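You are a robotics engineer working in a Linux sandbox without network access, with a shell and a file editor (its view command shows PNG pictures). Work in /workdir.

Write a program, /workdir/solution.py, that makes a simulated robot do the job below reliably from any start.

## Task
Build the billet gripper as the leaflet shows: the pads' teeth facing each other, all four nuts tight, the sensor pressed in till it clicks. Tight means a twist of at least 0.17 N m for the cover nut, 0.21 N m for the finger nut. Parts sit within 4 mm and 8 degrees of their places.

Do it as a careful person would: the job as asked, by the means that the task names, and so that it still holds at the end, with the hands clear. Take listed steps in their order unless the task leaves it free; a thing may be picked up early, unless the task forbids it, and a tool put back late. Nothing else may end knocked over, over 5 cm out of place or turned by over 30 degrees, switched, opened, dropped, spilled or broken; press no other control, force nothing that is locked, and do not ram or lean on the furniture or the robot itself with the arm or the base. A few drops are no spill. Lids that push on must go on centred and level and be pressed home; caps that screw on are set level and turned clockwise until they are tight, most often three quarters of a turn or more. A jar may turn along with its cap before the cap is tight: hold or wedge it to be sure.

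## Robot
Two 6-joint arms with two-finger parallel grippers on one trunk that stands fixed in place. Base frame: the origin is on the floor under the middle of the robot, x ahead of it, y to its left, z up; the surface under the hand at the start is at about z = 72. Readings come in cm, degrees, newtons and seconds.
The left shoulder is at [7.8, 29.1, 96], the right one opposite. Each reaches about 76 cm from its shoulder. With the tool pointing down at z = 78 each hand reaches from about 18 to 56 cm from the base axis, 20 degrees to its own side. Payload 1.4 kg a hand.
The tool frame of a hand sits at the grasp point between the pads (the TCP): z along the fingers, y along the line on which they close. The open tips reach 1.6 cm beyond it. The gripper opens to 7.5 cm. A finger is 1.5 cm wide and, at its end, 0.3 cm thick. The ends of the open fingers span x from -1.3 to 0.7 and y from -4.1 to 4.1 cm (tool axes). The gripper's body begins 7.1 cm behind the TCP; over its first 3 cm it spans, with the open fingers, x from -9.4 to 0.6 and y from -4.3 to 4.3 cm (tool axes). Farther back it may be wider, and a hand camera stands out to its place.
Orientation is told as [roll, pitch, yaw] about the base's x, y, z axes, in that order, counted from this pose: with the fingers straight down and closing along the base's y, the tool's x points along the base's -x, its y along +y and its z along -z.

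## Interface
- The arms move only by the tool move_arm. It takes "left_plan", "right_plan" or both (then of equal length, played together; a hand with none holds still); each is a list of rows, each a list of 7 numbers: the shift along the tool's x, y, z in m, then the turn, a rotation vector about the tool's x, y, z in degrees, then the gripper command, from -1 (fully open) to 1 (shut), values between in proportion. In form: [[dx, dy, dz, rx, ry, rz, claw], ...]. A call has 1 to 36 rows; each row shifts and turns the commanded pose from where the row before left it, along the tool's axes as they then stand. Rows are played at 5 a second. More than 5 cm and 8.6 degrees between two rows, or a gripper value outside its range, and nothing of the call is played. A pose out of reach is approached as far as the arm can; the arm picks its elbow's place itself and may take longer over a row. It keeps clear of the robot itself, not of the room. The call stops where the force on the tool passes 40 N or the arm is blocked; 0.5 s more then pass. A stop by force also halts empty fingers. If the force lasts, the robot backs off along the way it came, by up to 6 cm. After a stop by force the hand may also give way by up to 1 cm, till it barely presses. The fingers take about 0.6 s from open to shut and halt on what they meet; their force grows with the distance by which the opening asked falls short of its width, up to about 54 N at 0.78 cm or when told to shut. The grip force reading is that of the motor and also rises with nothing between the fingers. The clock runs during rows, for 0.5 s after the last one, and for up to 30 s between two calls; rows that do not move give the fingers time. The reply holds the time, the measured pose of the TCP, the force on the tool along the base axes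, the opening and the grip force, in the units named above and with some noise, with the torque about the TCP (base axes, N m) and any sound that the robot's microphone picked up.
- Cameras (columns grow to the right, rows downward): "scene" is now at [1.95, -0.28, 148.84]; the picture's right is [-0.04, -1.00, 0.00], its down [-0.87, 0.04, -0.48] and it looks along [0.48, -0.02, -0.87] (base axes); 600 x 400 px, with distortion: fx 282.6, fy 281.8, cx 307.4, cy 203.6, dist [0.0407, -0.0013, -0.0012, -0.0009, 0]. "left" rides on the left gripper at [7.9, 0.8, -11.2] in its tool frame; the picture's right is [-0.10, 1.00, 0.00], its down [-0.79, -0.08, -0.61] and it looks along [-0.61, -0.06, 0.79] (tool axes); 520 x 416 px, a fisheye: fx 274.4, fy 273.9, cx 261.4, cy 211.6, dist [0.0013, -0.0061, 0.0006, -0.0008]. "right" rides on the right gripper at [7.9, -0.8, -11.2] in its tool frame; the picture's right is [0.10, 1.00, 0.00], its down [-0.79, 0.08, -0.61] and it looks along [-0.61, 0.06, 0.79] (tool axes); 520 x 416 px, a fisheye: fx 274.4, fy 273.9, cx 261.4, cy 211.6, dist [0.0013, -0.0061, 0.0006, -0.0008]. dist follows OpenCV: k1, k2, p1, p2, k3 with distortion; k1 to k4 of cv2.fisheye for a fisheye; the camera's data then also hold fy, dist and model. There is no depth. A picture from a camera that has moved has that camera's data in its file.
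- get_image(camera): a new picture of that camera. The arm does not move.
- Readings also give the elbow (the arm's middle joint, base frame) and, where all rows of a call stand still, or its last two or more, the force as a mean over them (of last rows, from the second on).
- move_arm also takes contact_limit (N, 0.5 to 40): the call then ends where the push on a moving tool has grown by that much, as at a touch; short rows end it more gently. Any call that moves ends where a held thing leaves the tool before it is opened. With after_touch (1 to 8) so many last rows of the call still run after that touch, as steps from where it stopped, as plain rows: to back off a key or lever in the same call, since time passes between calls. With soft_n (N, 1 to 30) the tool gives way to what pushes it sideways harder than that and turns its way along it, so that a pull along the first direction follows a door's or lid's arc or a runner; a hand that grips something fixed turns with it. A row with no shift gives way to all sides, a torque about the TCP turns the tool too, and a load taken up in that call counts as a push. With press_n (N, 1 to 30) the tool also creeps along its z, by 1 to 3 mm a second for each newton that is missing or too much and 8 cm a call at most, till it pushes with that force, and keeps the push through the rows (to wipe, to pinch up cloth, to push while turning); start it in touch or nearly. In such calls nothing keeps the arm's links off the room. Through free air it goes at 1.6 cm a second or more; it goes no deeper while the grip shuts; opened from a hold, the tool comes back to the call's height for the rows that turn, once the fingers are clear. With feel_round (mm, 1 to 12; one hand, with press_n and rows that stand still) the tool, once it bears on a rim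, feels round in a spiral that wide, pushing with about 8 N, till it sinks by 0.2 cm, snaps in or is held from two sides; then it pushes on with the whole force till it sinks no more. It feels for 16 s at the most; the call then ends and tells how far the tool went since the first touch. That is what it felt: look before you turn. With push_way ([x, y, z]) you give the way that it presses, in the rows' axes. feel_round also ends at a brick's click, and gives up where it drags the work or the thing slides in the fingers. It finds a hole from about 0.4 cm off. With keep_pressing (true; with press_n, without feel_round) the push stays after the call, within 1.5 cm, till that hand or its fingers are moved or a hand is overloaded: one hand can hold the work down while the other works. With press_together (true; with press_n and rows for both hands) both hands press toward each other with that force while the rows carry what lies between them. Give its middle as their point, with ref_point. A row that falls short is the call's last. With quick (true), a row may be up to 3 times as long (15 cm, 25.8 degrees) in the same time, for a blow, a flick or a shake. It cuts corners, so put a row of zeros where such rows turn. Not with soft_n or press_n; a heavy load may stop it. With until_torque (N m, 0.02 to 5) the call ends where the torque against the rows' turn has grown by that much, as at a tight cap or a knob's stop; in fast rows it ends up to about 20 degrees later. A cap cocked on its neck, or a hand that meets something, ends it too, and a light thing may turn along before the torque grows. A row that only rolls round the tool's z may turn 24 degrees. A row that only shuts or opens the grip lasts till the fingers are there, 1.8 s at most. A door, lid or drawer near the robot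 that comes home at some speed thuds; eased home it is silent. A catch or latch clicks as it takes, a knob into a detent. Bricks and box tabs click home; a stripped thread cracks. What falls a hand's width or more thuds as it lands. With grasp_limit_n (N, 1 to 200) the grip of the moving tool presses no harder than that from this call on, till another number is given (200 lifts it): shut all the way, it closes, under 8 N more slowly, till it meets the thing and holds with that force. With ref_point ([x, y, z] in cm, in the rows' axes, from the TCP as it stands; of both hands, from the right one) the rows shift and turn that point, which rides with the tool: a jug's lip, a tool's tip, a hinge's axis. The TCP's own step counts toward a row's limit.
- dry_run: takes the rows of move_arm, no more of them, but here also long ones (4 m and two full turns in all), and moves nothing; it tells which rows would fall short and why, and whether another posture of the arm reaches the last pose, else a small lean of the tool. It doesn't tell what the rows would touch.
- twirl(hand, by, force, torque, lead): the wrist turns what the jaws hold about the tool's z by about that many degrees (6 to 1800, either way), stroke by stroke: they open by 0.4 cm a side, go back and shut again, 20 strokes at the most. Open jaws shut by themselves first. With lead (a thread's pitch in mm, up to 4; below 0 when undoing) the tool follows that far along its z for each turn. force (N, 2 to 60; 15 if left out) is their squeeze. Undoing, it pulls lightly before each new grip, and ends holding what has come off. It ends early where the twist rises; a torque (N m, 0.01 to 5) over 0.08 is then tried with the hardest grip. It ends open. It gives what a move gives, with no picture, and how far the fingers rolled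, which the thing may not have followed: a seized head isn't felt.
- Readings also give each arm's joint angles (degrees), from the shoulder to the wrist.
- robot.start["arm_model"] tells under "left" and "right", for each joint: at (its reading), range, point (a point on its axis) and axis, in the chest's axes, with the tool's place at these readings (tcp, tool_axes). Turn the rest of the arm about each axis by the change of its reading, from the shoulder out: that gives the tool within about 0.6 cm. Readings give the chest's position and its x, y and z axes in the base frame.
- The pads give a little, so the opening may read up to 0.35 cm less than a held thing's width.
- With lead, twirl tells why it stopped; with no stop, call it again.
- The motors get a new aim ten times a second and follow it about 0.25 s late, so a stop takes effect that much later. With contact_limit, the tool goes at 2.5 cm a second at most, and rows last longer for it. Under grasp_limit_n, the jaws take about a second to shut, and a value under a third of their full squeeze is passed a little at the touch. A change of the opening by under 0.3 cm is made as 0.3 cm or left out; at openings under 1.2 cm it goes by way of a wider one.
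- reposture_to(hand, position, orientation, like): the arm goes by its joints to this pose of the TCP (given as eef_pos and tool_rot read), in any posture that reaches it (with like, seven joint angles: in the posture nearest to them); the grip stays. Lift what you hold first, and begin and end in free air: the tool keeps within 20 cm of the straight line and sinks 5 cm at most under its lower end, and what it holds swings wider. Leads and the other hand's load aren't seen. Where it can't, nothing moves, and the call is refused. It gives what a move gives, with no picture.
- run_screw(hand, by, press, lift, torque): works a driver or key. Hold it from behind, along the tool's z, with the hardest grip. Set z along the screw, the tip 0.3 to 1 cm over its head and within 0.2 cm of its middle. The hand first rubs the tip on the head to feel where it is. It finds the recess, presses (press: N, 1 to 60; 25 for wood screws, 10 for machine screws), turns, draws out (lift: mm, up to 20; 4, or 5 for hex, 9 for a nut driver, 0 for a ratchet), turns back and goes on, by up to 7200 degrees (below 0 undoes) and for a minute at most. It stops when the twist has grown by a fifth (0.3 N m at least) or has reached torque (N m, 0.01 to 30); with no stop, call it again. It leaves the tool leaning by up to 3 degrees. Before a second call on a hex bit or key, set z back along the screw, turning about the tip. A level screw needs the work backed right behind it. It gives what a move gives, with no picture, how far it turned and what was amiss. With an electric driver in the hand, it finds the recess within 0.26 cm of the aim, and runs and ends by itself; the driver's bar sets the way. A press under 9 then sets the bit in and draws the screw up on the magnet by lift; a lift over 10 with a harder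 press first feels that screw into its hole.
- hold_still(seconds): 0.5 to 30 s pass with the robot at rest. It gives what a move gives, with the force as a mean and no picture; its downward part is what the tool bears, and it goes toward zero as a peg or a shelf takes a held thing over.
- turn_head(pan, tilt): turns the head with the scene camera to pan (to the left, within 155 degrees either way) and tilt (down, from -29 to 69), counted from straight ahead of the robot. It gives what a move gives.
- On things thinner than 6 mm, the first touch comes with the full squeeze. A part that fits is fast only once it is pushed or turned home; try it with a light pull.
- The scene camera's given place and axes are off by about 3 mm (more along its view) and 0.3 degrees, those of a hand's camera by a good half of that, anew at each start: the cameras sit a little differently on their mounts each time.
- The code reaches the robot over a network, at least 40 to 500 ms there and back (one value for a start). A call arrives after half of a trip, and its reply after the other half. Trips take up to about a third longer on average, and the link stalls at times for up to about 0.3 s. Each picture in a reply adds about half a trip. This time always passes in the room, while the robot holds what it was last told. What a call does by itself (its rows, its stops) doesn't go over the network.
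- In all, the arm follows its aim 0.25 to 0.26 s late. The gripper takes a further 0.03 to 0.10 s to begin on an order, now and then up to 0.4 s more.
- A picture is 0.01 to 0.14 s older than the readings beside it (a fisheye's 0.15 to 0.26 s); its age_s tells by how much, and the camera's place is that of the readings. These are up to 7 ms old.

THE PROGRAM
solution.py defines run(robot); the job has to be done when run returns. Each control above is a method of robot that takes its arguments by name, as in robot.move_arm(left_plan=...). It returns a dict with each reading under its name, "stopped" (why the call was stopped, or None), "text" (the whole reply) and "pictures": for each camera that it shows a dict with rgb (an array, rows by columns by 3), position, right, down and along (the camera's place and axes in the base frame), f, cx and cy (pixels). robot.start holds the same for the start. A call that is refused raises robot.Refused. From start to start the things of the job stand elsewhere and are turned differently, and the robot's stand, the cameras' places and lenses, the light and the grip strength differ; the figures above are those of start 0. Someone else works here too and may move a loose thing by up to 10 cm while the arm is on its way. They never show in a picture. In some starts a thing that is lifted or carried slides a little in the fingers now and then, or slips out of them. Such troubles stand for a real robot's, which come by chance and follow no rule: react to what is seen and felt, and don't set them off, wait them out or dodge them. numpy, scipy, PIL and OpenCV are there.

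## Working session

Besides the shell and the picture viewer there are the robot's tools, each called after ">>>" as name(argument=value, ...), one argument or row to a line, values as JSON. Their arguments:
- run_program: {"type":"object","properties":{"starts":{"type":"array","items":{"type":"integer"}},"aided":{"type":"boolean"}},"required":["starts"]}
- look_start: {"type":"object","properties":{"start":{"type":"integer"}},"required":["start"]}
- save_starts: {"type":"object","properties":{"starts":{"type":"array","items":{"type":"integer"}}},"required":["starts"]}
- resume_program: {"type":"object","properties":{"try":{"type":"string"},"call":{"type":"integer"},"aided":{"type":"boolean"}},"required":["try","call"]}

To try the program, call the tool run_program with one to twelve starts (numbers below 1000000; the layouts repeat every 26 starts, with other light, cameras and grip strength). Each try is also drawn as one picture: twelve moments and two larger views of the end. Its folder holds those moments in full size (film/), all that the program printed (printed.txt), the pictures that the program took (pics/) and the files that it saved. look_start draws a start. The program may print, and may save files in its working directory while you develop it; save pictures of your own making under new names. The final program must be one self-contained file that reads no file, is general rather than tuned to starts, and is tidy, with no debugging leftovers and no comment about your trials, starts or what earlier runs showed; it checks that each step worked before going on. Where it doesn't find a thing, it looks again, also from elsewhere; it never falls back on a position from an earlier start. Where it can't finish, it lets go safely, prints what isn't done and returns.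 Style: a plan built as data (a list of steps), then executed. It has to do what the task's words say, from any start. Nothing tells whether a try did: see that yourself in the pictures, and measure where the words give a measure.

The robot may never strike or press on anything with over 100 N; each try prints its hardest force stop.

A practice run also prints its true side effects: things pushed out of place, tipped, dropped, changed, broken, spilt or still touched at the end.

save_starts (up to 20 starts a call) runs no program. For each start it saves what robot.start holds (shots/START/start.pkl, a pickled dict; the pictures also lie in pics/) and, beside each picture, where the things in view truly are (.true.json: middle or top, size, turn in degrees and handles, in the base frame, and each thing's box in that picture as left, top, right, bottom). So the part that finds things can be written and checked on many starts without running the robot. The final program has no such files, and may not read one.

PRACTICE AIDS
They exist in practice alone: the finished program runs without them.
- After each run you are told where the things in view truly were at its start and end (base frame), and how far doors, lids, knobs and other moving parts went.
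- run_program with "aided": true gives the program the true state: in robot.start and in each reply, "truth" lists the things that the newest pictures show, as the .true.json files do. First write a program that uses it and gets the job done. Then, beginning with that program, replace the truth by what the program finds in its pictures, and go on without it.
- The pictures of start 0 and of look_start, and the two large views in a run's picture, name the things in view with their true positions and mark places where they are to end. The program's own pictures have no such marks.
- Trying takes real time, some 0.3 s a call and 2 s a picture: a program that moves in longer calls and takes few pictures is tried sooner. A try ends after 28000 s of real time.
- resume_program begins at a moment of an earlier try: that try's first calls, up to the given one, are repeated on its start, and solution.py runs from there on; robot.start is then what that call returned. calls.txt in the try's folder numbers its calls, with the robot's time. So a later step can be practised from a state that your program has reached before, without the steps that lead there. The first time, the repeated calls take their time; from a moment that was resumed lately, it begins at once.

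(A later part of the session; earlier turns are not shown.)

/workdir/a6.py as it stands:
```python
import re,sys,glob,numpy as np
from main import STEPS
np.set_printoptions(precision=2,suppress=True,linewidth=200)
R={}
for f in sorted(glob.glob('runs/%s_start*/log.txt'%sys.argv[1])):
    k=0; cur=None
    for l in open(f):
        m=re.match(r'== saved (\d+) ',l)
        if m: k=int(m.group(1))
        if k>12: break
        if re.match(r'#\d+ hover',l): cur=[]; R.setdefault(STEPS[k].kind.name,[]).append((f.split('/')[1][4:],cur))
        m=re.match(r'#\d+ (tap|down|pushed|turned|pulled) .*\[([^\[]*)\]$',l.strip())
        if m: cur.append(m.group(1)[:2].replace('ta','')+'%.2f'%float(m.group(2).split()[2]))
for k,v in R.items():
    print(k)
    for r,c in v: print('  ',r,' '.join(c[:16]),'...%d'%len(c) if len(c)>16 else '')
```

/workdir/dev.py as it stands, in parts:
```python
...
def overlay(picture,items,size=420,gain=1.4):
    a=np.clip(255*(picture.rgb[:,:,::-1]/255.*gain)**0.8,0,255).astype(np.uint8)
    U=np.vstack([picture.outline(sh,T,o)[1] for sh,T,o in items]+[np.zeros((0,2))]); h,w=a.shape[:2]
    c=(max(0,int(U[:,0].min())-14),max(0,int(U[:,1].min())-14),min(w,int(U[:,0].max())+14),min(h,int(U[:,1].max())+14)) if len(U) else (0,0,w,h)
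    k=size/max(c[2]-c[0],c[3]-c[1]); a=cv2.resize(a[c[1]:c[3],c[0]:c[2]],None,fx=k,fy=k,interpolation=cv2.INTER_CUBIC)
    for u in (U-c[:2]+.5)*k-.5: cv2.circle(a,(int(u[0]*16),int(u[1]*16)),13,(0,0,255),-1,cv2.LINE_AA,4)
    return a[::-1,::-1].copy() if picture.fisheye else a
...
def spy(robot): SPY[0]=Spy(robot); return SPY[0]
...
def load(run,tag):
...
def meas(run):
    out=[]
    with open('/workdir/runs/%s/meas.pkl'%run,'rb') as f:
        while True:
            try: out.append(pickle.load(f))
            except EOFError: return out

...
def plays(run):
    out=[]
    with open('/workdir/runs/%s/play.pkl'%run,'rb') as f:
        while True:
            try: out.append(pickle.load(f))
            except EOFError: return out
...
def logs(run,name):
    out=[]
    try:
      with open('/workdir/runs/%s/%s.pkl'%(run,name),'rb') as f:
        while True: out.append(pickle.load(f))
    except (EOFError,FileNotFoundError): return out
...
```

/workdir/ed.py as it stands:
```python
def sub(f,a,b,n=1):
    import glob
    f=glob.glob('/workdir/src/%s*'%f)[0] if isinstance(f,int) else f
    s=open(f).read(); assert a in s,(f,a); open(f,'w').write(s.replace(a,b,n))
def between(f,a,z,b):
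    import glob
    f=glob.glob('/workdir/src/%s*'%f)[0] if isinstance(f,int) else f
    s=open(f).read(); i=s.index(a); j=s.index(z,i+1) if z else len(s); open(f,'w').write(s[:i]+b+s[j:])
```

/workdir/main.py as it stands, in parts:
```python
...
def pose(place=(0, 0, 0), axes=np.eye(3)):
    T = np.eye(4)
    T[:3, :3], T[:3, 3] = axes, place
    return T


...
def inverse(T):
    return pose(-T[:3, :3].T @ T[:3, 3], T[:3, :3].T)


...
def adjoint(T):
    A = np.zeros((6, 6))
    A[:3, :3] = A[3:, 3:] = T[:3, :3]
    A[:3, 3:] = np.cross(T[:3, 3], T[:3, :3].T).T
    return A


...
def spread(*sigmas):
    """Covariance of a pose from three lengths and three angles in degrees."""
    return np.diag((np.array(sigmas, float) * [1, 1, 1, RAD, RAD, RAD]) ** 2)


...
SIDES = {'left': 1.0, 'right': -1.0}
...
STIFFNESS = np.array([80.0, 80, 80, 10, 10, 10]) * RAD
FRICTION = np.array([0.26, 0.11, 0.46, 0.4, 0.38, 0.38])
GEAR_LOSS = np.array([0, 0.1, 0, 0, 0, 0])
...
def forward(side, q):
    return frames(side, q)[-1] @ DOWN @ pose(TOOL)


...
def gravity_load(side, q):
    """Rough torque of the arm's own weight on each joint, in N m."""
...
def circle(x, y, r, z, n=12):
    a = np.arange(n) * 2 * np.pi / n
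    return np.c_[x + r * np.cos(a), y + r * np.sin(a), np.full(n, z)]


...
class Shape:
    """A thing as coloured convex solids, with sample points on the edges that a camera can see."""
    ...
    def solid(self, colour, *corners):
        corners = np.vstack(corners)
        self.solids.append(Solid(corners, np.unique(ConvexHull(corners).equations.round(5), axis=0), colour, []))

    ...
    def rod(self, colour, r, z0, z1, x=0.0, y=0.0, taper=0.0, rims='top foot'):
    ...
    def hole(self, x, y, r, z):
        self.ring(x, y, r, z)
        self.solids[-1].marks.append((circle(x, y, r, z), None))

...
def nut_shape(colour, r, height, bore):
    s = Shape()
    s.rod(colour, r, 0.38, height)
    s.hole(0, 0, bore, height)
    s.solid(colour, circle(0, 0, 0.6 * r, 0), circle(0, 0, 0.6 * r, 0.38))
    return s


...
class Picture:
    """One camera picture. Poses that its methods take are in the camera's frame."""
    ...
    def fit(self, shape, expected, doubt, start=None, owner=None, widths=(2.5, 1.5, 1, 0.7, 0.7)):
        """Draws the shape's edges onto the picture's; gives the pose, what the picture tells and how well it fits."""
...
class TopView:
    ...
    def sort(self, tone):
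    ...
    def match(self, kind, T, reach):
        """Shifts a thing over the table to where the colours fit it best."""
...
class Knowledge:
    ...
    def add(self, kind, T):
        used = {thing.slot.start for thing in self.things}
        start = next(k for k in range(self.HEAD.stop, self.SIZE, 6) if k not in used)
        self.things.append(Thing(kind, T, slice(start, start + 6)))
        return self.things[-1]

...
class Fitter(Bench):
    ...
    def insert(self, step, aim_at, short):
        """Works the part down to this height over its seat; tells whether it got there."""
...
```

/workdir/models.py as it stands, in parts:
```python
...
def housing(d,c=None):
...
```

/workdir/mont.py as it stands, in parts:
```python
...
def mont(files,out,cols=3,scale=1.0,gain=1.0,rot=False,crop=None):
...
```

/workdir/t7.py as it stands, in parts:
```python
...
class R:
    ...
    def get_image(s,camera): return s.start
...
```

```bash
cd /workdir; awk '/== saved 5 /,0' runs/041_start5/log.txt | cut -c1-170 | head -24; cat mont.py; ls runs/041_start5/m | tail -32 | tr '\n' ' '
```

```text
== saved 5 at call 328 time 617.6 real 377
   TRUE cover nut [55.8, 22.6, 80.3] -69.0 0
   TRUE cover nut [47.5, -28.0, 72.7] 21.0 0
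#330 carry cover nut right 0.99 final Grip(point=(0, 0, 1.05), across=0, width=2.4, cost=0, skew=0, short=0) 40.0 39.94
  #333 r sees cover nut q0.54 n69 blur 1.7 surprise 1.5
#335 pick miss [-0.05  0.04  0.08 -0.28  0.19 -0.11]
#336 closed 2.24 2.4
  #338 r sees cover nut(held) q0.35 n65 blur 1.6 surprise 3.1
  #338 r sees cover nut(held) q0.35 n70 blur 2.7 surprise 2.5
  #338 r sees cover nut(held) q0.35 n72 blur 8.9 surprise 1.9
Trouble: the cover nut is not seen in the hand.
== saved t338 at call 338 time 631.8 real 385
  #344 r sees cover nut(held) q0.37 n74 blur 8.9 surprise 2.2
  #344 r sees cover nut(held) q0.37 n74 blur 9.1 surprise 2.2
  #344 r sees cover nut(held) q0.37 n75 blur 12.5 surprise 1.9
Trouble: the cover nut is not seen in the hand.
== saved t344 at call 344 time 640.2 real 389
  #349 r sees cover nut(held) q0.37 n72 blur 12.5 surprise 2.1
  #349 r sees cover nut(held) q0.36 n72 blur 12.6 surprise 2.0
  #349 r sees cover nut(held) q0.37 n72 blur 15.2 surprise 1.9
Trouble: the cover nut is not seen in the hand.
== saved t349 at call 349 time 646.2 real 393
  #354 r sees cover nut(held) q0.40 n50 blur 15.2 surprise 2.4
  #354 r sees cover nut(held) q0.39 n50 blur 15.4 surprise 2.4
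import cv2, numpy as np, sys, glob
def mont(files,out,cols=3,scale=1.0,gain=1.0,rot=False,crop=None):
    ims=[]
    for f in files:
        im=cv2.imread(f) if isinstance(f,str) else f
        if crop: im=im[crop[1]:crop[3],crop[0]:crop[2]]
        if rot: im=im[::-1,::-1].copy()
        im=cv2.resize(im,None,fx=scale,fy=scale,interpolation=cv2.INTER_CUBIC if scale>1 else cv2.INTER_AREA)
        if gain!=1: im=np.clip(255*(im/255.*gain)**0.8,0,255).astype(np.uint8)
        if isinstance(f,str): cv2.putText(im,f.split('/')[-1][:-4],(4,14),0,0.5,(0,255,255),1)
        ims.append(im)
    h=max(i.shape[0] for i in ims); w=max(i.shape[1] for i in ims)
    ims=[cv2.copyMakeBorder(i,0,h-i.shape[0],0,w-i.shape[1],0) for i in ims]
    while len(ims)%cols: ims.append(np.zeros_like(ims[0]))
    cv2.imwrite(out,np.vstack([np.hstack(ims[i:i+cols]) for i in range(0,len(ims),cols)]))
0202_housing.jpg 0204_cover.jpg 0204_housing.jpg 0205_cover.jpg 0205_housing.jpg 0217_cover.jpg 0217_housing.jpg 0221_covernut.jpg 0221_housing.jpg 0223_covernut.jpg 0223_housing.jpg 0225_covernut.jpg 0225_housing.jpg 0232_covernut.jpg 0234_covernut.jpg 0234_housing.jpg 0236_covernut.jpg 0236_housing.jpg 0249_covernut.jpg 0249_housing.jpg 0251_covernut.jpg 0251_housing.jpg 0328_covernut.jpg 0328_housing.jpg 0330_covernut.jpg 0332_covernut.jpg 0333_covernut.jpg 0338_covernut.jpg 0344_covernut.jpg 0349_covernut.jpg 0354_covernut.jpg 0359_covernut.jpg 
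```

```bash
cd /workdir; ls runs/041_start5/pics/*.png | tail -8; python - <<'E'
from mont import *
d='runs/041_start5/'
p=sorted(glob.glob(d+'pics/*right.png'))[-4]
im=cv2.imread(p)[::-1,::-1]; im=np.clip(255*(im/255.*1.4)**0.8,0,255).astype(np.uint8)
mont([d+'m/0333_covernut.jpg',d+'m/0338_covernut.jpg',d+'m/0349_covernut.jpg',d+'m/0232_covernut.jpg',cv2.resize(im[120:330,155:365],(420,420),interpolation=cv2.INTER_CUBIC)],'v.png',cols=3,scale=0.8)
E
```

```text
runs/041_start5/pics/376_right.png
runs/041_start5/pics/377_right.png
runs/041_start5/pics/382_right.png
runs/041_start5/pics/388_right.png
runs/041_start5/pics/393_right.png
runs/041_start5/pics/398_right.png
runs/041_start5/pics/404_right.png
runs/041_start5/pics/405_scene.png
```

View /workdir/v.png

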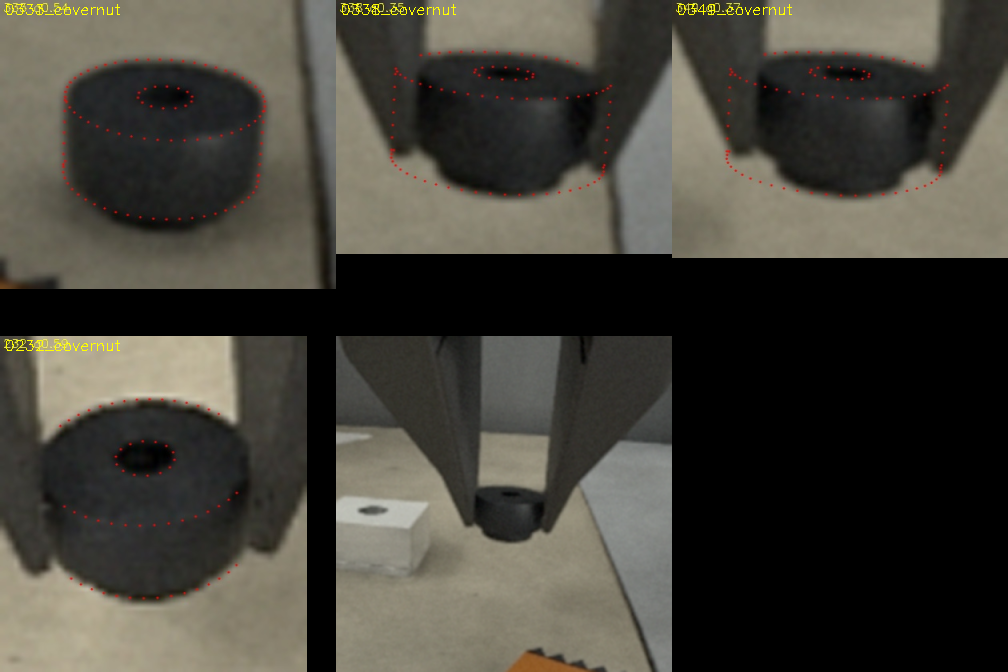

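```bash
cd /workdir; cat > rf.py <<'E'
from dev import *
import glob,json
from mont import mont
def pic(run,m):
    f=sorted(glob.glob('runs/%s/pics/*.png'%run),key=lambda s:int(s.split('/')[-1].split('_')[0])); f=[x for x in f if not x.split('/')[-1].startswith('000')][m['npic']-1]
    d=json.load(open(f[:-4]+'.json')); d['rgb']=cv2.imread(f)[:,:,::-1]; assert m['arm'] in f,(f,m['c']); return Picture(d)
E
cat > t18.py <<'E'
from rf import *
def nut(colour,r,h,bore,rb,hb):
    s=Shape(); s.rod(colour,r,hb,h); s.hole(0,0,bore,h); s.rod(colour,rb,0,hb,rims='foot'); return s
ims=[]
for kind,sh in (('cover nut',nut('dark',1.2,1.4,.33,.8,.38)),('finger nut',nut('yellow',1.6,1.5,.42,.95,.38))):
    c=[]
    for run in ['041_start%d'%k for k in (2,3,5,6,7,9,10,11)]:
        seen=set()
        for m in meas(run):
            if m['kind']==kind and m['held'] and m['c'] not in seen:
                seen.add(m['c']); e=inverse(m['T'])[:3,3]; c.append((e[2]/np.linalg.norm(e),run,m))
    c.sort(key=lambda x:x[0]); print([round(x[0],2) for x in c[::6]])
    for el,run,m in [c[k] for k in (0,3,8,14)]:
        p=pic(run,m); lv=adjoint(inverse(m['T'])@pose(m['T'][:3,3]))
        f=p.fit(sh,m['T'],spread(.1,.1,.1,2,2,1)); print(kind,run,m['c'],round(el,2),round(m['quality'],2),round(f.quality,2)); ims.append(overlay(p,[(sh,f.pose,None)],300))
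mont(ims,'v.png',cols=4)
E
python t18.py
```

```text
[np.float64(0.3), np.float64(0.41), np.float64(0.5), np.float64(0.5), np.float64(0.62), np.float64(0.63), np.float64(0.64), np.float64(0.7), np.float64(0.71), np.float64(0.73)]
cover nut 041_start5 344 0.3 0.37 0.31
cover nut 041_start5 349 0.31 0.37 0.32
cover nut 041_start2 954 0.48 0.55 0.51
cover nut 041_start6 725 0.5 0.59 0.62
[np.float64(0.27), np.float64(0.29), np.float64(0.5), np.float64(0.51), np.float64(0.52), np.float64(0.53), np.float64(0.55), np.float64(0.55), np.float64(0.56), np.float64(0.56), np.float64(0.57), np.float64(0.57), np.float64(0.57), np.float64(0.57), np.float64(0.58), np.float64(0.58), np.float64(0.65), np.float64(0.65), np.float64(0.66), np.float64(0.7), np.float64(0.7), np.float64(0.73)]
finger nut 041_start9 597 0.27 0.74 0.65
finger nut 041_start9 756 0.28 0.72 0.65
finger nut 041_start7 815 0.5 0.74 0.69
finger nut 041_start7 527 0.5 0.75 0.73
```

View /workdir/v.png

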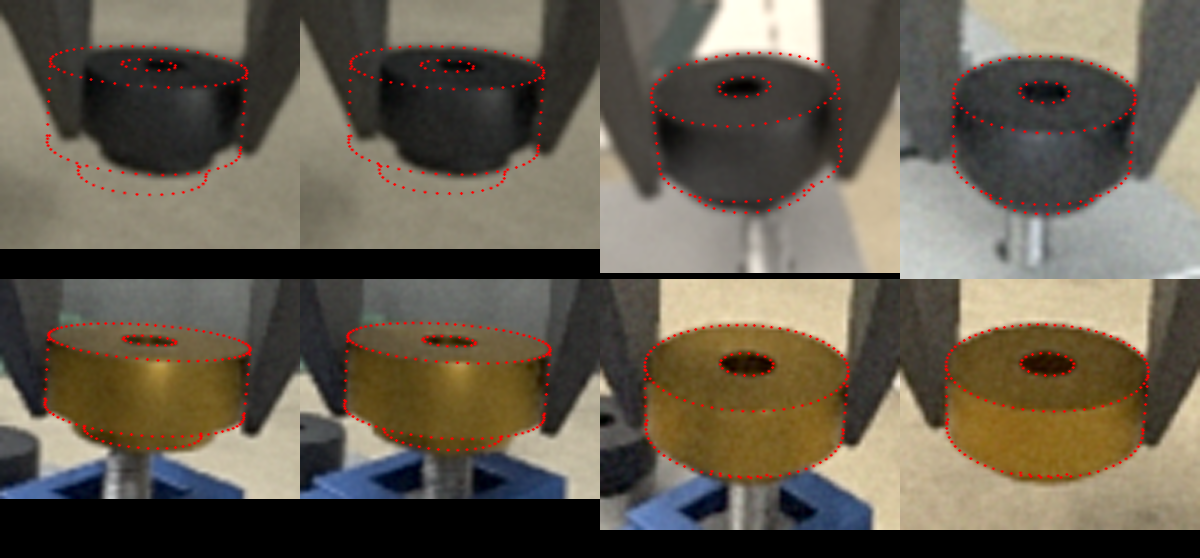

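```bash
cd /workdir; cat > t18.py <<'E'
from rf import *
def nut(colour,r,h,bore,rb,hb):
    s=Shape(); s.rod(colour,r,hb,h); s.hole(0,0,bore,h); s.rod(colour,rb,0,hb,rims='foot'); return s
for kind,base in (('cover nut',['dark',1.2,1.4,.33,.8,.38]),('finger nut',['yellow',1.6,1.5,.42,1.05,.38])):
    c=[]
    for run in ['041_start%d'%k for k in (2,3,5,6,7,9,10,11)]:
        seen=set()
        for m in meas(run):
            if m['kind']==kind and m['held'] and m['c'] not in seen and m['quality']>(.3 if not seen else .45):
                seen.add(m['c']); e=inverse(m['T'])[:3,3]; c.append((e[2]/np.linalg.norm(e),run,m))
    c.sort(key=lambda x:x[0]); c=[(pic(r,m),m) for _,r,m in c[:12:2]+c[12:40:4]]
    def q(par):
        sh=nut(*par); return np.mean([(lambda f:f.quality)(p.fit(sh,m['T'],spread(.1,.1,.1,2,2,1))) for p,m in c])
    for k,vals in ((4,base[4]+np.arange(-.1,.21,.05)),(5,np.arange(.3,.56,.04)),(2,base[2]+np.arange(-.1,.11,.05)),(3,base[3]+np.arange(-.06,.07,.03))):
        r=[q(base[:k]+[v]+base[k+1:]) for v in vals]; print(kind,k,np.round(vals,2),np.round(np.array(r)*100,1)); base[k]=vals[int(np.argmax(r))]
E
python t18.py
```

```text
cover nut 4 [0.7  0.75 0.8  0.85 0.9  0.95 1.  ] [54.8 56.3 57.9 58.8 58.7 57.6 54.9]
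cover nut 5 [0.3  0.34 0.38 0.42 0.46 0.5  0.54] [58.4 58.7 58.8 58.7 57.6 55.5 53.5]
cover nut 2 [1.3  1.35 1.4  1.45 1.5 ] [54.3 57.8 58.8 59.  58. ]
cover nut 3 [0.27 0.3  0.33 0.36 0.39] [57.3 58.3 59.  58.9 58.1]
finger nut 4 [0.95 1.   1.05 1.1  1.15 1.2  1.25] [66.2 66.2 67.3 68.2 68.5 67.6 66. ]
finger nut 5 [0.3  0.34 0.38 0.42 0.46 0.5  0.54] [66.8 68.5 68.5 66.8 62.8 58.6 57.1]
finger nut 2 [1.4  1.45 1.5  1.55 1.6 ] [63.6 67.6 68.5 67.2 63.1]
finger nut 3 [0.36 0.39 0.42 0.45 0.48] [67.5 68.1 68.5 68.5 68.1]
```

```bash
cd /workdir; python - <<'E'
from ed import *
sub(2,"    s.solid(colour, circle(0, 0, 0.6 * r, 0), circle(0, 0, 0.6 * r, 0.38))\n","    s.rod(colour, 0.72 * r, 0, 0.38, rims='foot')\n")
E
awk '/== saved 2 /,/== saved 3 /' runs/041_start2/log.txt | cut -c1-130 | (head -22; echo ...; tail -14); echo;  awk '/== saved 1 /,/Trouble/' runs/041_start6/log.txt | cut -c1-130 | head -32; python a6.py 041 | awk '/^slider/,/^cover$/' | cut -c1-120
```

```text
== saved 2 at call 113 time 198.9 real 163
   TRUE jaw slider [61.2, -0.6, 74.8] 127.0 0
   TRUE jaw slider [50.8, 12.8, 79.4] 89.0 0
#115 carry slider right 2.0 final Grip(point=(0, 0, 3.05), across=90, width=2.74, cost=0, skew=0, short=0) 40.02 39.97
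#121 pick miss [ 0.   -0.06 -0.09 -0.56 -0.09 -0.38]
#122 closed 2.73 2.74
#128 hover [-0.03 -0.06  3.   -0.04  0.7   0.14]
#130 witness [ 0.07 -0.07  2.89 -0.12  0.67  0.14]
#131 lower [-0.24 -0.4   2.09 -0.51  0.86 -0.25]
#132 own [-0.27 -0.36  2.1  -0.54  0.72 -0.18]
#133 witness [-0.26 -0.36  2.1  -0.56  0.7  -0.16]
#136 tap [0. 0.] [-0.02  0.04 -0.16] [ 0.09 -0.02 -0.27] [ 0.03 -0.07  1.71 -0.04  0.16 -0.27]
#142 tap [-0.04  0.04] [-0.01  0.05 -0.24] [ 0.17  0.09 -0.35] [ 0.07  0.    1.57 -0.19  0.03 -0.35]
#143 down [ 0.08  0.04  0.77  0.24 -0.33 -0.32]
#144 pushed [ 0.06  0.04  0.76  0.15 -0.34 -0.41]
#145 pushed [-0.12  0.02  0.72  0.02 -0.06 -0.22]
#146 pushed [-0.08  0.01  0.69 -0.01 -0.1  -0.29]
#155 tap [0. 0.] [-0.12 -0.02 -0.14] [-0.09 -0.05 -0.29] [-0.09 -0.06  0.68 -0.11 -0.36 -0.29]
#161 tap [-0.04  0.04] [-0.08  0.06 -0.21] [-0.03  0.09 -0.37] [-0.03  0.09  0.69  0.36 -0.16 -0.37]
#170 tap [ 0.01 -0.08] [-0.11 -0.11 -0.52] [-0.05 -0.1  -0.56] [-0.04 -0.09  0.72 -0.09 -0.36 -0.56]
#178 tap [0.06 0.08] [-0.07  0.09 -0.08] [-0.05  0.14 -0.11] [-0.04  0.15  0.73  0.36 -0.46 -0.11]
#182 tap [-0.12 -0.02] [-0.12  0.   -0.29] [-0.05  0.07 -0.36] [-0.05  0.07  0.7   0.05 -0.26 -0.36]
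...

== saved 1 at call 77 time 131.8 real 99
   TRUE wedge piston [50.8, 9.1, 78.2] -52.0 0
#81 carry slider left 3.25 final Grip(point=(0, 0, 3.05), across=0, width=2.1, cost=0, skew=0, short=0) 35.02 34.98
  #86 l sees slider q0.65 n208 blur 1.8 surprise 4.1
#90 pick miss [ 0.16 -0.2  -0.11 -0.58 -0.21 -0.15]
#91 closed 2.42 2.1
#95 carry slider left 3.08 final Grip(point=(0, 0, 3.05), across=0, width=2.1, cost=0, skew=0, short=0) 35.02 34.97
#105 pick miss [-0.2   0.24 -0.79  0.19  1.12 -0.44]
#106 closed 2.14 2.1
  #108 l sees slider(held) q0.64 n221 blur 2.1 surprise 3.6
#110 hover [-0.1  -0.05  3.1   0.12  0.29 -0.29]
  #112 r sees slider(held) q0.61 n86 blur 1.3 surprise 6.5
#112 witness [-0.17 -0.01  3.03  0.12  0.38 -0.26]
#113 lower [-0.12 -0.03  2.41  0.04  0.07 -0.2 ]
#114 own [-0.12  0.02  2.43 -0.    0.2  -0.04]
  #115 r sees slider(held) q0.66 n85 blur 1.3 surprise 6.6
#115 witness [-0.12  0.02  2.43 -0.    0.2  -0.04]
#118 tap [0. 0.] [-0.05 -0.   -0.08] [ 0.11 -0.09 -0.28] [ 0.01 -0.07  1.7   0.07  0.38 -0.28]
#126 tap [-0.04  0.04] [ 0.06 -0.   -0.39] [ 0.07  0.04 -0.41] [-0.05  0.07  1.66  0.45  0.38 -0.41]
#130 tap [ 0.01 -0.08] [ 0.02 -0.06 -0.26] [ 0.28 -0.08 -0.16] [ 0.22 -0.07  1.79  0.16 -0.28 -0.16]
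#136 tap [0.06 0.08] [ 0.02  0.13 -0.11] [ 0.08  0.06 -0.26] [-0.04  0.09  1.64  0.66  0.31 -0.26]
#137 down [ 0.03 -0.11  1.4  -0.22  0.16 -0.01]
#138 pushed [ 0.06 -0.21  1.32 -0.35 -0.06 -0.08]
#139 pushed [ 0.03 -0.31  1.35 -0.41 -0.   -0.11]
#140 pushed [ 0.07 -0.16  1.32 -0.2  -0.07 -0.05]
#145 tap [0. 0.] [ 0.02 -0.02 -0.2 ] [ 0.08 -0.05 -0.17] [ 0.32 -0.1   1.96  0.14 -0.82 -0.17]
#151 tap [-0.04  0.04] [ 0.1  -0.11 -0.29] [ 0.05 -0.13 -0.29] [ 0.28 -0.18  1.94  0.02 -0.86 -0.29]
#157 tap [ 0.01 -0.08] [ 0.12 -0.19 -0.42] [ 0.12 -0.21 -0.37] [ 0.35 -0.27  1.93 -0.1  -0.51 -0.37]
#163 tap [0.06 0.08] [ 0.2  -0.08 -0.28] [ 0.11 -0.24 -0.31] [ 0.33 -0.29  1.92 -0.19 -0.57 -0.31]
#169 tap [-0.12 -0.02] [ 0.17 -0.08 -0.46] [ 0.13 -0.25 -0.6 ] [ 0.35 -0.3   1.92 -0.32 -0.75 -0.6 ]
#175 tap [ 0.11 -0.07] [ 0.18 -0.19 -0.56] [ 0.12 -0.28 -0.6 ] [ 0.34 -0.33  1.92 -0.42 -0.71 -0.6 ]
#181 tap [-0.04  0.14] [ 0.21 -0.09 -0.68] [ 0.12 -0.27 -0.74] [ 0.33 -0.32  1.88 -0.23 -0.84 -0.74]
slider
   start1 1.35 do-0.01 
   start1 1.36 do0.03 
   start10 1.35 do-0.06 
   start10 1.13 do-0.06 
   start11 1.25 do0.07 
   start11 1.29 do0.04 
   start2 1.25 do-0.04 
   start2 1.71 1.57 do0.77 pu0.76 pu0.72 pu0.69 0.68 0.69 0.72 0.73 0.70 0.69 0.72 0.69 0.71 0.70 ...30
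   start2 1.40 do0.39 do0.03 
   start3 1.19 do-0.09 
   start3 1.46 do0.10 
   start5 1.34 do0.20 do-0.04 
   start5 2.01 1.22 do0.08 
   start6 1.70 1.66 1.79 1.64 do1.40 pu1.32 pu1.35 pu1.32 1.96 1.94 1.93 1.92 1.92 1.92 1.88 1.92 ...32
   start6 1.71 1.70 1.73 1.68 1.68 1.69 1.63 do1.33 pu1.34 pu1.40 pu1.31 1.34 1.95 1.94 1.91 1.91 ...35
   start6 1.40 do0.02 
   start6 1.19 do0.04 
   start7 1.00 do0.04 
   start7 1.52 do0.02 
   start8 1.47 do0.23 do0.01 
   start8 1.35 do0.04 
   start9 1.37 do0.01 
   start9 1.50 do0.07 
cover
```

```bash
cd /workdir; cat > solution.py <<'E'
import sys; sys.path.insert(0,'/workdir')
from dev import *
def run(robot):
    robot=spy(robot)
    for c in ('left','right'): r=robot.get_image(camera=c)
    for t in r['truth']:
        if 'slider' in t['name'] or 'piston' in t['name']: print(t)
E
python - <<'E'
from mont import *
d='runs/041_start6/m/'
mont([f for f in sorted(glob.glob(d+'*slider*')) if 84<int(f.split('/')[-1][:4])<116],'v.png',cols=5,scale=0.6)
E
```

```text
(no output)
```

>>> resume_program(
  try="041_start2",
  call=146,
  aided=true,
)

```text
start 2: the program ran to its end; ended at 254 s after 2 calls; force stops 0; side effects: bg slider0 is still touched; picture: runs/043_start2/film.png
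truly, at the start (base frame, cm): wedge piston middle [60.2, 24.7, 75.4], turned -122.0 degrees; cover plate middle [39.0, 44.0, 72.5], turned 175.0 degrees; jaw slider middle [61.2, -0.6, 74.8], turned 127.0 degrees; gripper finger middle [36.5, 26.5, 72.8], turned 140.0 degrees; toothed pad middle [51.2, -8.0, 72.8], turned -100.0 degrees; jaw slider middle [38.3, -25.3, 74.8], turned 48.0 degrees; gripper finger middle [56.8, 37.0, 72.8], turned 106.0 degrees; toothed pad middle [58.5, -28.3, 72.8], turned -116.0 degrees; cover nut middle [62.4, 12.1, 72.7], turned 141.0 degrees; finger nut middle [35.1, -14.8, 72.7], turned 116.0 degrees; cover nut middle [37.7, 17.7, 72.7], turned 149.0 degrees; finger nut middle [40.3, 0.6, 72.7], turned -36.0 degrees; jaw sensor middle [44.0, -14.4, 72.8], turned -147.0 degrees; short billet middle [39.8, -47.5, 73.6], turned -87.0 degrees; short billet middle [39.8, -56.0, 73.6], turned -94.0 degrees; short billet middle [52.8, -47.5, 73.6], turned 88.0 degrees
truly, at the end (base frame, cm): wedge piston middle [50.9, 9.0, 78.2], turned -150.0 degrees; cover plate middle [39.0, 44.0, 72.5], turned 175.0 degrees; jaw slider middle [50.7, 5.0, 79.4], turned 90.0 degrees; gripper finger middle [36.5, 26.5, 72.8], turned 140.0 degrees; toothed pad middle [51.2, -8.0, 72.8], turned -100.0 degrees; jaw slider middle [50.8, 12.8, 79.4], turned 89.0 degrees; gripper finger middle [56.8, 37.0, 72.8], turned 106.0 degrees; toothed pad middle [58.5, -28.3, 72.8], turned -116.0 degrees; cover nut middle [62.4, 12.1, 72.7], turned 141.0 degrees; finger nut middle [35.1, -14.8, 72.7], turned 116.0 degrees; cover nut middle [37.7, 17.7, 72.7], turned 149.0 degrees; finger nut middle [40.3, 0.6, 72.7], turned -36.0 degrees; jaw sensor middle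 [44.0, -14.4, 72.8], turned -147.0 degrees; leaflet middle [78.4, 4.5, 85.3], turned -82.0 degrees
{'name': 'wedge piston', 'centre': [50.9, 9.0, 78.2], 'size': [2.5, 2.5, 6.8], 'yaw': -150.0, 'tilt': 0, 'foot_top_z': [74.8, 81.6]}
{'name': 'jaw slider', 'centre': [50.7, 5.0, 79.4], 'size': [4.9, 2.5, 5.6], 'yaw': 90.0, 'tilt': 1, 'foot_top_z': [76.6, 82.3]}
{'name': 'jaw slider', 'centre': [50.8, 12.8, 79.4], 'size': [4.9, 2.5, 5.6], 'yaw': 89.0, 'tilt': 0, 'foot_top_z': [76.6, 82.2]}
```

View /workdir/v.png

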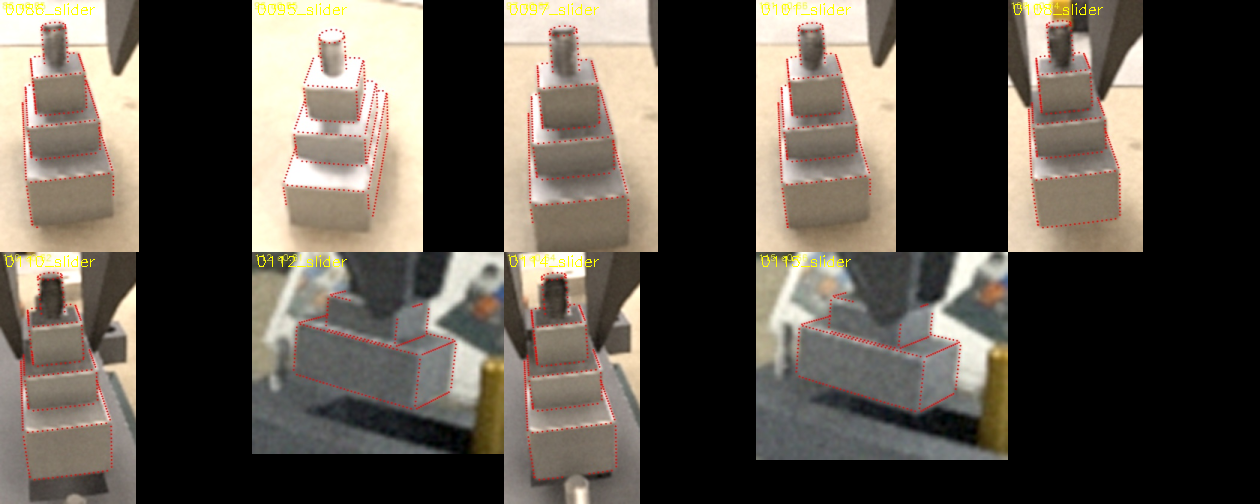

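```bash
cd /workdir; python - <<'E'
from dev import *
for p in plays('041_start6'):
    if 78<p['c']<108: print(p['c'],p['arm'][0],p['n'],'lag',(p['c1']-p['q1']).round(1),'q',p['q1'].round(0),forward(SIDES[p['arm']],p['q1'])[:3,3].round(1),p['force'])
b=load('041_start6','1'); L=b.arms[0]; print(b.knowledge.errors[L.slot].reshape(5,6)); print(b.housing.pose[:3,3])
for m in meas('041_start6'):
    if 78<m['c']<116: print(m['c'],m['arm'][0],m['kind'],m['held'],round(m['quality'],2),m['T'][:3,3].round(2),(forward(SIDES[m['arm']],m['q'])@m['mount']@m['T'])[:3,3].round(2))
E
```

```text
80 l 3 lag [-0.1  1.1 -0.3  0.1 -0.1  0. ] q [61. 60. 52. 35. 90.  1.] [ 34.6 -21.9  82.6] [-0.3, 1.1, 0.9]
82 l 3 lag [-0.5  0.8  0.2 -0.2 -0.5 -0.4] q [ 59.  74.  37.  33.  81. -12.] [ 37.  -25.2  78.9] [-0.1, 0.4, 0.7]
84 l 1 lag [-0.4  0.7 -0.5  0.  -0.  -0.5] q [ 59.  74.  37.  33.  83. -13.] [ 37.4 -24.9  78.5] [-3.9, 6.8, 1.1]
85 l 1 lag [-0.3 -1.3 -0.2  0.  -0.4 -0.2] q [ 59.  73.  37.  33.  82. -13.] [ 37.5 -25.1  78.9] [5.4, -9.0, -2.7]
87 l 2 lag [-0.4  1.   0.4 -0.2 -0.8  0.2] q [ 59.  74.  39.  29.  81. -13.] [ 37.2 -25.3  77.1] [-4.7, 6.4, 2.4]
88 l 1 lag [-0.1  0.7  0.1 -0.1  0.5  0.2] q [ 59.  75.  40.  29.  82. -13.] [ 37.4 -24.6  76.4] [-5.0, 6.0, 1.2]
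89 l 1 lag [-0.1 -1.4  0.3 -0.3 -0.5  0.3] q [ 59.  75.  40.  29.  81. -13.] [ 37.5 -25.   76.6] [3.1, -4.2, -2.5]
90 l 1 lag [-0.1 -1.1  0.3 -0.5 -0.5  0.2] q [ 59.  74.  40.  30.  81. -13.] [ 37.3 -24.9  77.3] [-2.4, 2.3, -1.3]
91 l 0 lag [-0.1 -0.9 -0.1  0.2 -0.5  0.2] q [ 59.  74.  40.  29.  81. -13.] [ 37.3 -25.   77.3] [2.3, -5.8, -0.1]
92 l 0 lag [-0.1 -0.9 -0.2  0.2 -0.5  0.2] q [ 59.  74.  40.  29.  81. -13.] [ 37.3 -25.   77.3] [2.2, -1.9, -1.3]
93 l 3 lag [ 0.  -0.9 -1.9  1.5 -0.1  0. ] q [ 59.  71.  39.  32.  81. -13.] [ 37.2 -24.9  79.8] [0.1, 0.6, -1.2]
94 l 3 lag [ 0.1 -1.3  0.8 -1.   0.5  0.4] q [61. 62. 48. 37. 90.  0.] [ 35.2 -22.1  83. ] [4.1, -6.3, 0.3]
96 l 4 lag [-0.4  1.5 -0.8  0.2 -0.7 -0.2] q [ 59.  71.  40.  31.  81. -13.] [ 37.1 -24.8  79.2] [0.6, -1.2, 1.2]
98 l 1 lag [-0.3  1.  -0.4 -0.5  0.2 -0.1] q [ 59.  72.  40.  31.  82. -13.] [ 37.4 -24.8  78.9] [-2.0, 3.4, 0.4]
99 l 1 lag [-0.3  0.7 -0.5  0.1 -0.6 -0.1] q [ 59.  72.  40.  30.  82. -13.] [ 37.5 -25.   78.8] [1.3, -1.7, 0.4]
100 l 1 lag [-0.2 -1.4  0.6 -0.7 -0.4 -0. ] q [ 59.  72.  39.  32.  81. -13.] [ 37.4 -24.9  79.2] [2.7, -4.0, -1.8]
102 l 2 lag [-0.2  1.4  0.4 -0.1 -0.7  0.3] q [ 59.  73.  41.  28.  81. -13.] [ 37.2 -25.2  77.5] [0.5, -0.6, 1.7]
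103 l 1 lag [-0.3  0.4  0.1  0.1  0.2  0.1] q [ 59.  75.  41.  28.  82. -13.] [ 36.9 -24.5  75.7] [-3.0, 4.4, 1.3]
104 l 1 lag [-0.2 -1.9  0.2 -0.5  0.   0.1] q [ 59.  74.  41.  28.  82. -13.] [ 37.2 -24.6  76. ] [1.2, -0.9, -1.9]
105 l 1 lag [-0.2 -1.3  0.6 -0.6 -0.5  0.1] q [ 59.  73.  41.  28.  82. -13.] [ 37.5 -25.2  78. ] [3.3, -6.1, -0.5]
106 l 0 lag [-0.2 -1.2  0.1 -0.2 -0.2  0.1] q [ 59.  73.  41.  28.  82. -13.] [ 37.5 -25.3  78. ] [4.3, -6.3, -1.1]
107 l 3 lag [-0.1 -2.5 -1.6 -1.  -0.2  0.1] q [ 59.  71.  40.  31.  82. -13.] [ 37.3 -25.1  79.9] [0.0, 0.0, -4.3]
[[-2.08  0.06 -0.23  2.67 -0.76 -1.52]
 [ 0.    0.02  0.02  0.31 -0.21  0.  ]
 [-0.18 -0.01  0.02 -0.02  0.02 -0.02]
 [-0.01  0.02  0.02 -0.    0.11 -0.06]
 [ 0.13  0.08  0.04 -0.    0.   -0.  ]]
[50.42 10.27 72.17]
81 l slider None 0.66 [ 0.48 -7.85 21.  ] [ 37.27 -25.53  73.44]
83 l slider None 0.63 [-0.04 -5.96 15.37] [ 37.28 -25.3   73.32]
86 l slider None 0.65 [-0.52 -5.7  15.33] [ 37.42 -25.35  73.57]
95 l slider None 0.65 [-0.   -8.19 20.74] [ 37.28 -25.61  73.59]
97 l slider None 0.63 [-0.21 -6.24 15.8 ] [ 37.33 -25.33  73.27]
101 l slider None 0.66 [-0.41 -6.02 15.46] [ 37.37 -25.22  73.57]
108 l slider left 0.64 [-0.42 -4.85 14.69] [ 37.11 -25.03  75.51]
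110 l housing None 0.73 [ -0.56 -10.95  21.5 ] [51.14  8.69 72.24]
110 l slider left 0.62 [-0.44 -4.84 14.7 ] [50.69 13.23 80.17]
112 r housing None 0.72 [ -3.53 -16.21  26.33] [51.03  8.53 71.64]
112 r slider left 0.61 [-0.14 -8.22 28.77] [51.61 13.27 79.29]
114 l housing None 0.73 [ -0.53 -10.28  21.32] [51.11  8.63 72.28]
114 l slider left 0.64 [-0.44 -4.84 14.71] [50.67 13.21 79.5 ]
115 r housing None 0.71 [ -3.51 -16.18  26.35] [51.04  8.52 71.65]
115 r slider left 0.66 [-0.08 -8.67 28.71] [51.52 13.22 78.82]
```

```bash
cd /workdir; cat > a7.py <<'E'
from dev import *
import re,glob
rows=[]
for run in sorted(glob.glob('runs/%s_start*'%sys.argv[1])):
    r=run[5:]; P_={p['c']:p for p in plays(r)}; F={f['c']:f for f in logs(r,'follow')}; kind=None
    for l in open(run+'/log.txt'):
        m=re.match(r'#\d+ carry (.*?) (left|right)',l)
        if m: kind=m.group(1)
        m=re.match(r'#(\d+) pick miss \[(.*)\]',l)
        if m:
            c=int(m.group(1)); v=np.array(m.group(2).split(),float); c0=max(k for k in F if k<=c); side=SIDES[P_[c]['arm']]
            zs=[forward(side,P_[k]['q1'])[2,3] for k in range(c0,c+1)]; first=forward(side,F[c0]['q'])[:3,3]-forward(side,F[c0]['b'])[:3,3]
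            rows.append((P_[c]['q1'][2],r[9:],kind,v[:3],first,np.array(zs)-zs[-1]-v[2]))
rows.sort(key=lambda x:x[0])
for x in rows:
    if np.abs(x[3]).max()>.2 or x[5].min()<-.35: print('%.0f'%x[0],*x[1:])
print(len(rows))
for lo,hi in ((0,50),(50,70),(70,100),(100,180)):
    s=[x for x in rows if lo<x[0]<=hi]; print(lo,hi,len(s),'final',np.sqrt(np.mean([x[3]**2 for x in s],0)),'first mean',np.mean([x[4] for x in s],0),'sd',np.std([x[4] for x in s],0))
E
python a7.py 041
```

```text
35 3 slider [0.29 0.13 0.69] [-0.04  0.06 -0.31] [-0.34 -0.55 -0.96 -0.69]
40 6 slider [ 0.16 -0.2  -0.11] [-0.09 -0.08 -0.1 ] [-0.08 -0.78 -0.57  0.11]
40 2 slider [-0.11  0.12 -0.21] [-0.07 -0.03 -0.01] [0.18 0.22 0.24 0.21]
41 6 slider [-0.2   0.24 -0.79] [-0.01 -0.19  0.27] [ 0.25 -1.52 -1.19  0.79]
51 5 slider [0.07 0.01 0.08] [ 0.08 -0.03 -0.23] [-0.37 -1.14 -0.64 -0.08]
53 2 cover nut [ 0.1  -0.04  0.21] [0.37 0.08 0.28] [ 0.46 -0.25 -0.18 -0.21]
54 3 finger nut [ 0.04  0.05 -0.42] [-0.07 -0.06  0.32] [0.58 0.46 0.46 0.42]
61 2 piston [ 0.04 -0.02  0.06] [-0.11 -0.01 -0.11] [-0.07 -0.38 -0.2  -0.06]
63 2 finger nut [ 0.28 -0.37 -0.12] [-0.31  0.27 -0.07] [0.13 0.13 0.11 0.12]
68 6 pad [0.01 0.07 0.22] [-0.2   0.06 -0.24] [-0.23 -0.43 -0.4  -0.22]
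68 9 finger nut [-0.02  0.01  0.19] [-0.12 -0.03 -0.38] [-0.38 -0.25 -0.22 -0.19]
69 9 finger nut [-0.13  0.04 -0.16] [-0.27  0.   -0.44] [-0.45 -0.3  -0.25  0.16]
73 9 finger [ 0.21  0.11 -0.01] [-0.2  -0.2  -0.17] [ 0.01 -0.01  0.02  0.01]
76 6 cover nut [-0.1  -0.05 -0.03] [-0.47 -0.01 -0.6 ] [-0.58 -0.29 -0.16  0.03]
78 1 piston [ 0.03 -0.04  0.07] [ 0.1  -0.01  0.06] [ 0.11 -0.41 -0.3  -0.07]
82 2 cover nut [ 0.13 -0.01  0.19] [ 0.2  -0.01 -0.05] [-0.02 -0.38 -0.2  -0.19]
105 2 pad [-0.21  0.15  0.11] [-0.24  0.29 -0.27] [-0.21 -0.14 -0.13 -0.11]
109 5 slider [ 0.18 -0.06  0.22] [-0.13 -0.01 -0.12] [-0.04 -0.31 -0.19 -0.22]
114 8 piston [ 0.15 -0.07  0.22] [-0.1  -0.03 -0.24] [-0.17 -0.2  -0.22 -0.22]
117 9 cover [-0.21  0.03 -0.06] [-0.3  -0.13 -0.  ] [0.14 0.18 0.04 0.06]
123 5 piston [0.28 0.08 0.2 ] [-0.04 -0.07  0.1 ] [ 0.18 -0.14 -0.13 -0.2 ]
125 10 finger nut [ 0.07  0.08 -0.28] [-0.01 -0.08  0.19] [0.37 0.36 0.33 0.28]
133 11 finger nut [0.15 0.03 0.22] [-0.16 -0.01  0.07] [ 0.14 -0.07 -0.24 -0.22]
139 10 finger nut [0.23 0.05 0.17] [-0.07  0.01 -0.01] [ 0.08 -0.1  -0.21 -0.17]
134
0 50 12 final [0.13 0.11 0.33] first mean [-0.1  -0.04 -0.15] sd [0.11 0.1  0.17]
50 70 33 final [0.09 0.08 0.13] first mean [-0.11  0.01 -0.13] sd [0.15 0.11 0.2 ]
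70 100 25 final [0.08 0.06 0.08] first mean [-0.08 -0.01 -0.12] sd [0.14 0.08 0.14]
100 180 64 final [0.09 0.06 0.11] first mean [-0.07  0.02 -0.04] sd [0.12 0.1  0.13]
```

```bash
cd /workdir; cat > a8.py <<'E'
from dev import *
import glob
D=[]
for run in sorted(glob.glob('runs/041_start*')):
    for p in plays(run[5:]):
        if p['n']==1 and p['k']==dict(pace=0.4,wait=1) and not p['load']:
            side=SIDES[p['arm']]; fr=FRICTION+GEAR_LOSS*np.abs(gravity_load(side,p['q0'])/STIFFNESS)
            for j in range(6):
                if abs(p['c1'][j]-p['c0'][j])>1e-6:
                    way=np.sign(p['c1'][j]-p['q0'][j]); lag=max(.8*fr[j],way*(p['c0'][j]-p['q0'][j])); want=way*(p['c1'][j]-p['q0'][j])-lag
                    D.append((j,fr[j],want,way*(p['q1'][j]-p['q0'][j]),way,lag,p['q0'][2]))
D=np.array(D)
for j in range(6):
    for lo,hi in (((0,50),(50,70),(70,100),(100,180)) if j in(1,2) else ((0,180),)):
      for w in ((1,-1) if j==1 else (0,)):
        s=D[(D[:,0]==j)&(D[:,6]>lo)&(D[:,6]<=hi)&((D[:,4]==w)|(w==0))]; e=s[:,3]-s[:,2]
        if len(s): print(j,lo,hi,w,len(s),'fr %.2f want %.2f err mean %.2f rms %.2f'%(s[:,1].mean(),s[:,2].mean(),e.mean(),np.sqrt((e**2).mean())),np.percentile(e,[5,50,95]))
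s=D[(D[:,0]==1)&(D[:,6]<55)]; print(s[:,[4,5,2,3]][np.argsort(s[:,4]*10+s[:,5])][::2].T)
E
python a8.py
```

```text
0 0 180 0 8 fr 0.26 want 0.75 err mean -0.06 rms 0.13 [-0.22 -0.04  0.09]
1 0 50 1 20 fr 1.07 want 0.54 err mean 0.06 rms 0.57 [-0.57 -0.14  0.98]
1 0 50 -1 36 fr 1.08 want 0.54 err mean -0.09 rms 0.46 [-0.64 -0.16  0.77]
1 50 70 1 37 fr 1.02 want 0.42 err mean 0.04 rms 0.30 [-0.44 -0.03  0.59]
1 50 70 -1 50 fr 1.02 want 0.51 err mean -0.19 rms 0.27 [-0.52 -0.18  0.08]
1 70 100 1 24 fr 0.91 want 0.36 err mean 0.06 rms 0.24 [-0.21  0.03  0.39]
1 70 100 -1 29 fr 0.93 want 0.60 err mean -0.16 rms 0.28 [-0.54 -0.19  0.24]
1 100 180 1 74 fr 0.68 want 0.55 err mean 0.10 rms 0.22 [-0.15  0.1   0.35]
1 100 180 -1 50 fr 0.70 want 0.40 err mean -0.18 rms 0.22 [-0.36 -0.19  0.03]
2 0 50 0 1 fr 0.46 want 4.79 err mean -1.02 rms 1.02 [-1.02 -1.02 -1.02]
2 50 70 0 1 fr 0.46 want 9.80 err mean -0.65 rms 0.65 [-0.65 -0.65 -0.65]
2 70 100 0 1 fr 0.46 want 9.68 err mean -0.22 rms 0.22 [-0.22 -0.22 -0.22]
2 100 180 0 1 fr 0.46 want 6.67 err mean 0.03 rms 0.03 [0.03 0.03 0.03]
3 0 180 0 521 fr 0.40 want 0.52 err mean 0.04 rms 0.35 [-0.5   0.03  0.56]
4 0 180 0 378 fr 0.38 want 0.44 err mean -0.05 rms 0.17 [-0.3  -0.05  0.2 ]
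5 0 180 0 33 fr 0.38 want 0.57 err mean -0.03 rms 0.18 [-0.29 -0.04  0.25]
[[-1.   -1.   -1.   -1.   -1.   -1.   -1.   -1.   -1.   -1.   -1.   -1.   -1.   -1.   -1.   -1.   -1.   -1.   -1.   -1.   -1.   -1.   -1.   -1.   -1.   -1.    1.    1.    1.    1.    1.    1.    1.    1.    1.    1.
   1.    1.    1.    1.    1.    1.    1.  ]
 [ 0.79  0.8   0.81  0.81  0.82  0.82  0.83  0.83  0.83  0.83  0.86  0.88  0.89  0.89  0.9   0.9   0.91  0.93  0.93  1.04  1.09  1.28  1.34  1.39  1.7   1.89  0.78  0.8   0.81  0.82  0.83  0.83  0.87  0.91  0.93  1.13
   1.27  1.36  1.42  1.66  1.91  2.46  2.93]
 [ 0.26  0.62  0.88  0.64  0.3   0.41  1.04  0.2   0.2   0.22  0.65  0.36  0.31  0.52  0.59  0.38  0.27  0.31  0.64  0.46  0.25  0.79  0.42  0.55  0.17  0.63  0.33  0.47  0.55  0.5   0.55  0.43  0.4   0.4   0.62  0.28
   0.57  0.44  0.67  0.5   1.03  0.78  0.39]
 [ 0.16  0.31  0.35  0.3   0.04  0.19  0.82  0.17  0.32  0.11  0.11  0.27  0.22  0.06  0.17  0.21  0.18  0.18  0.29  0.31  1.1   0.26  1.    0.82  0.91  0.96  0.01  0.39 -0.02 -0.08  0.72  0.35  0.14  0.17  0.58  0.37
   0.14  1.39  1.02  0.9   0.82  1.24  1.89]]
```

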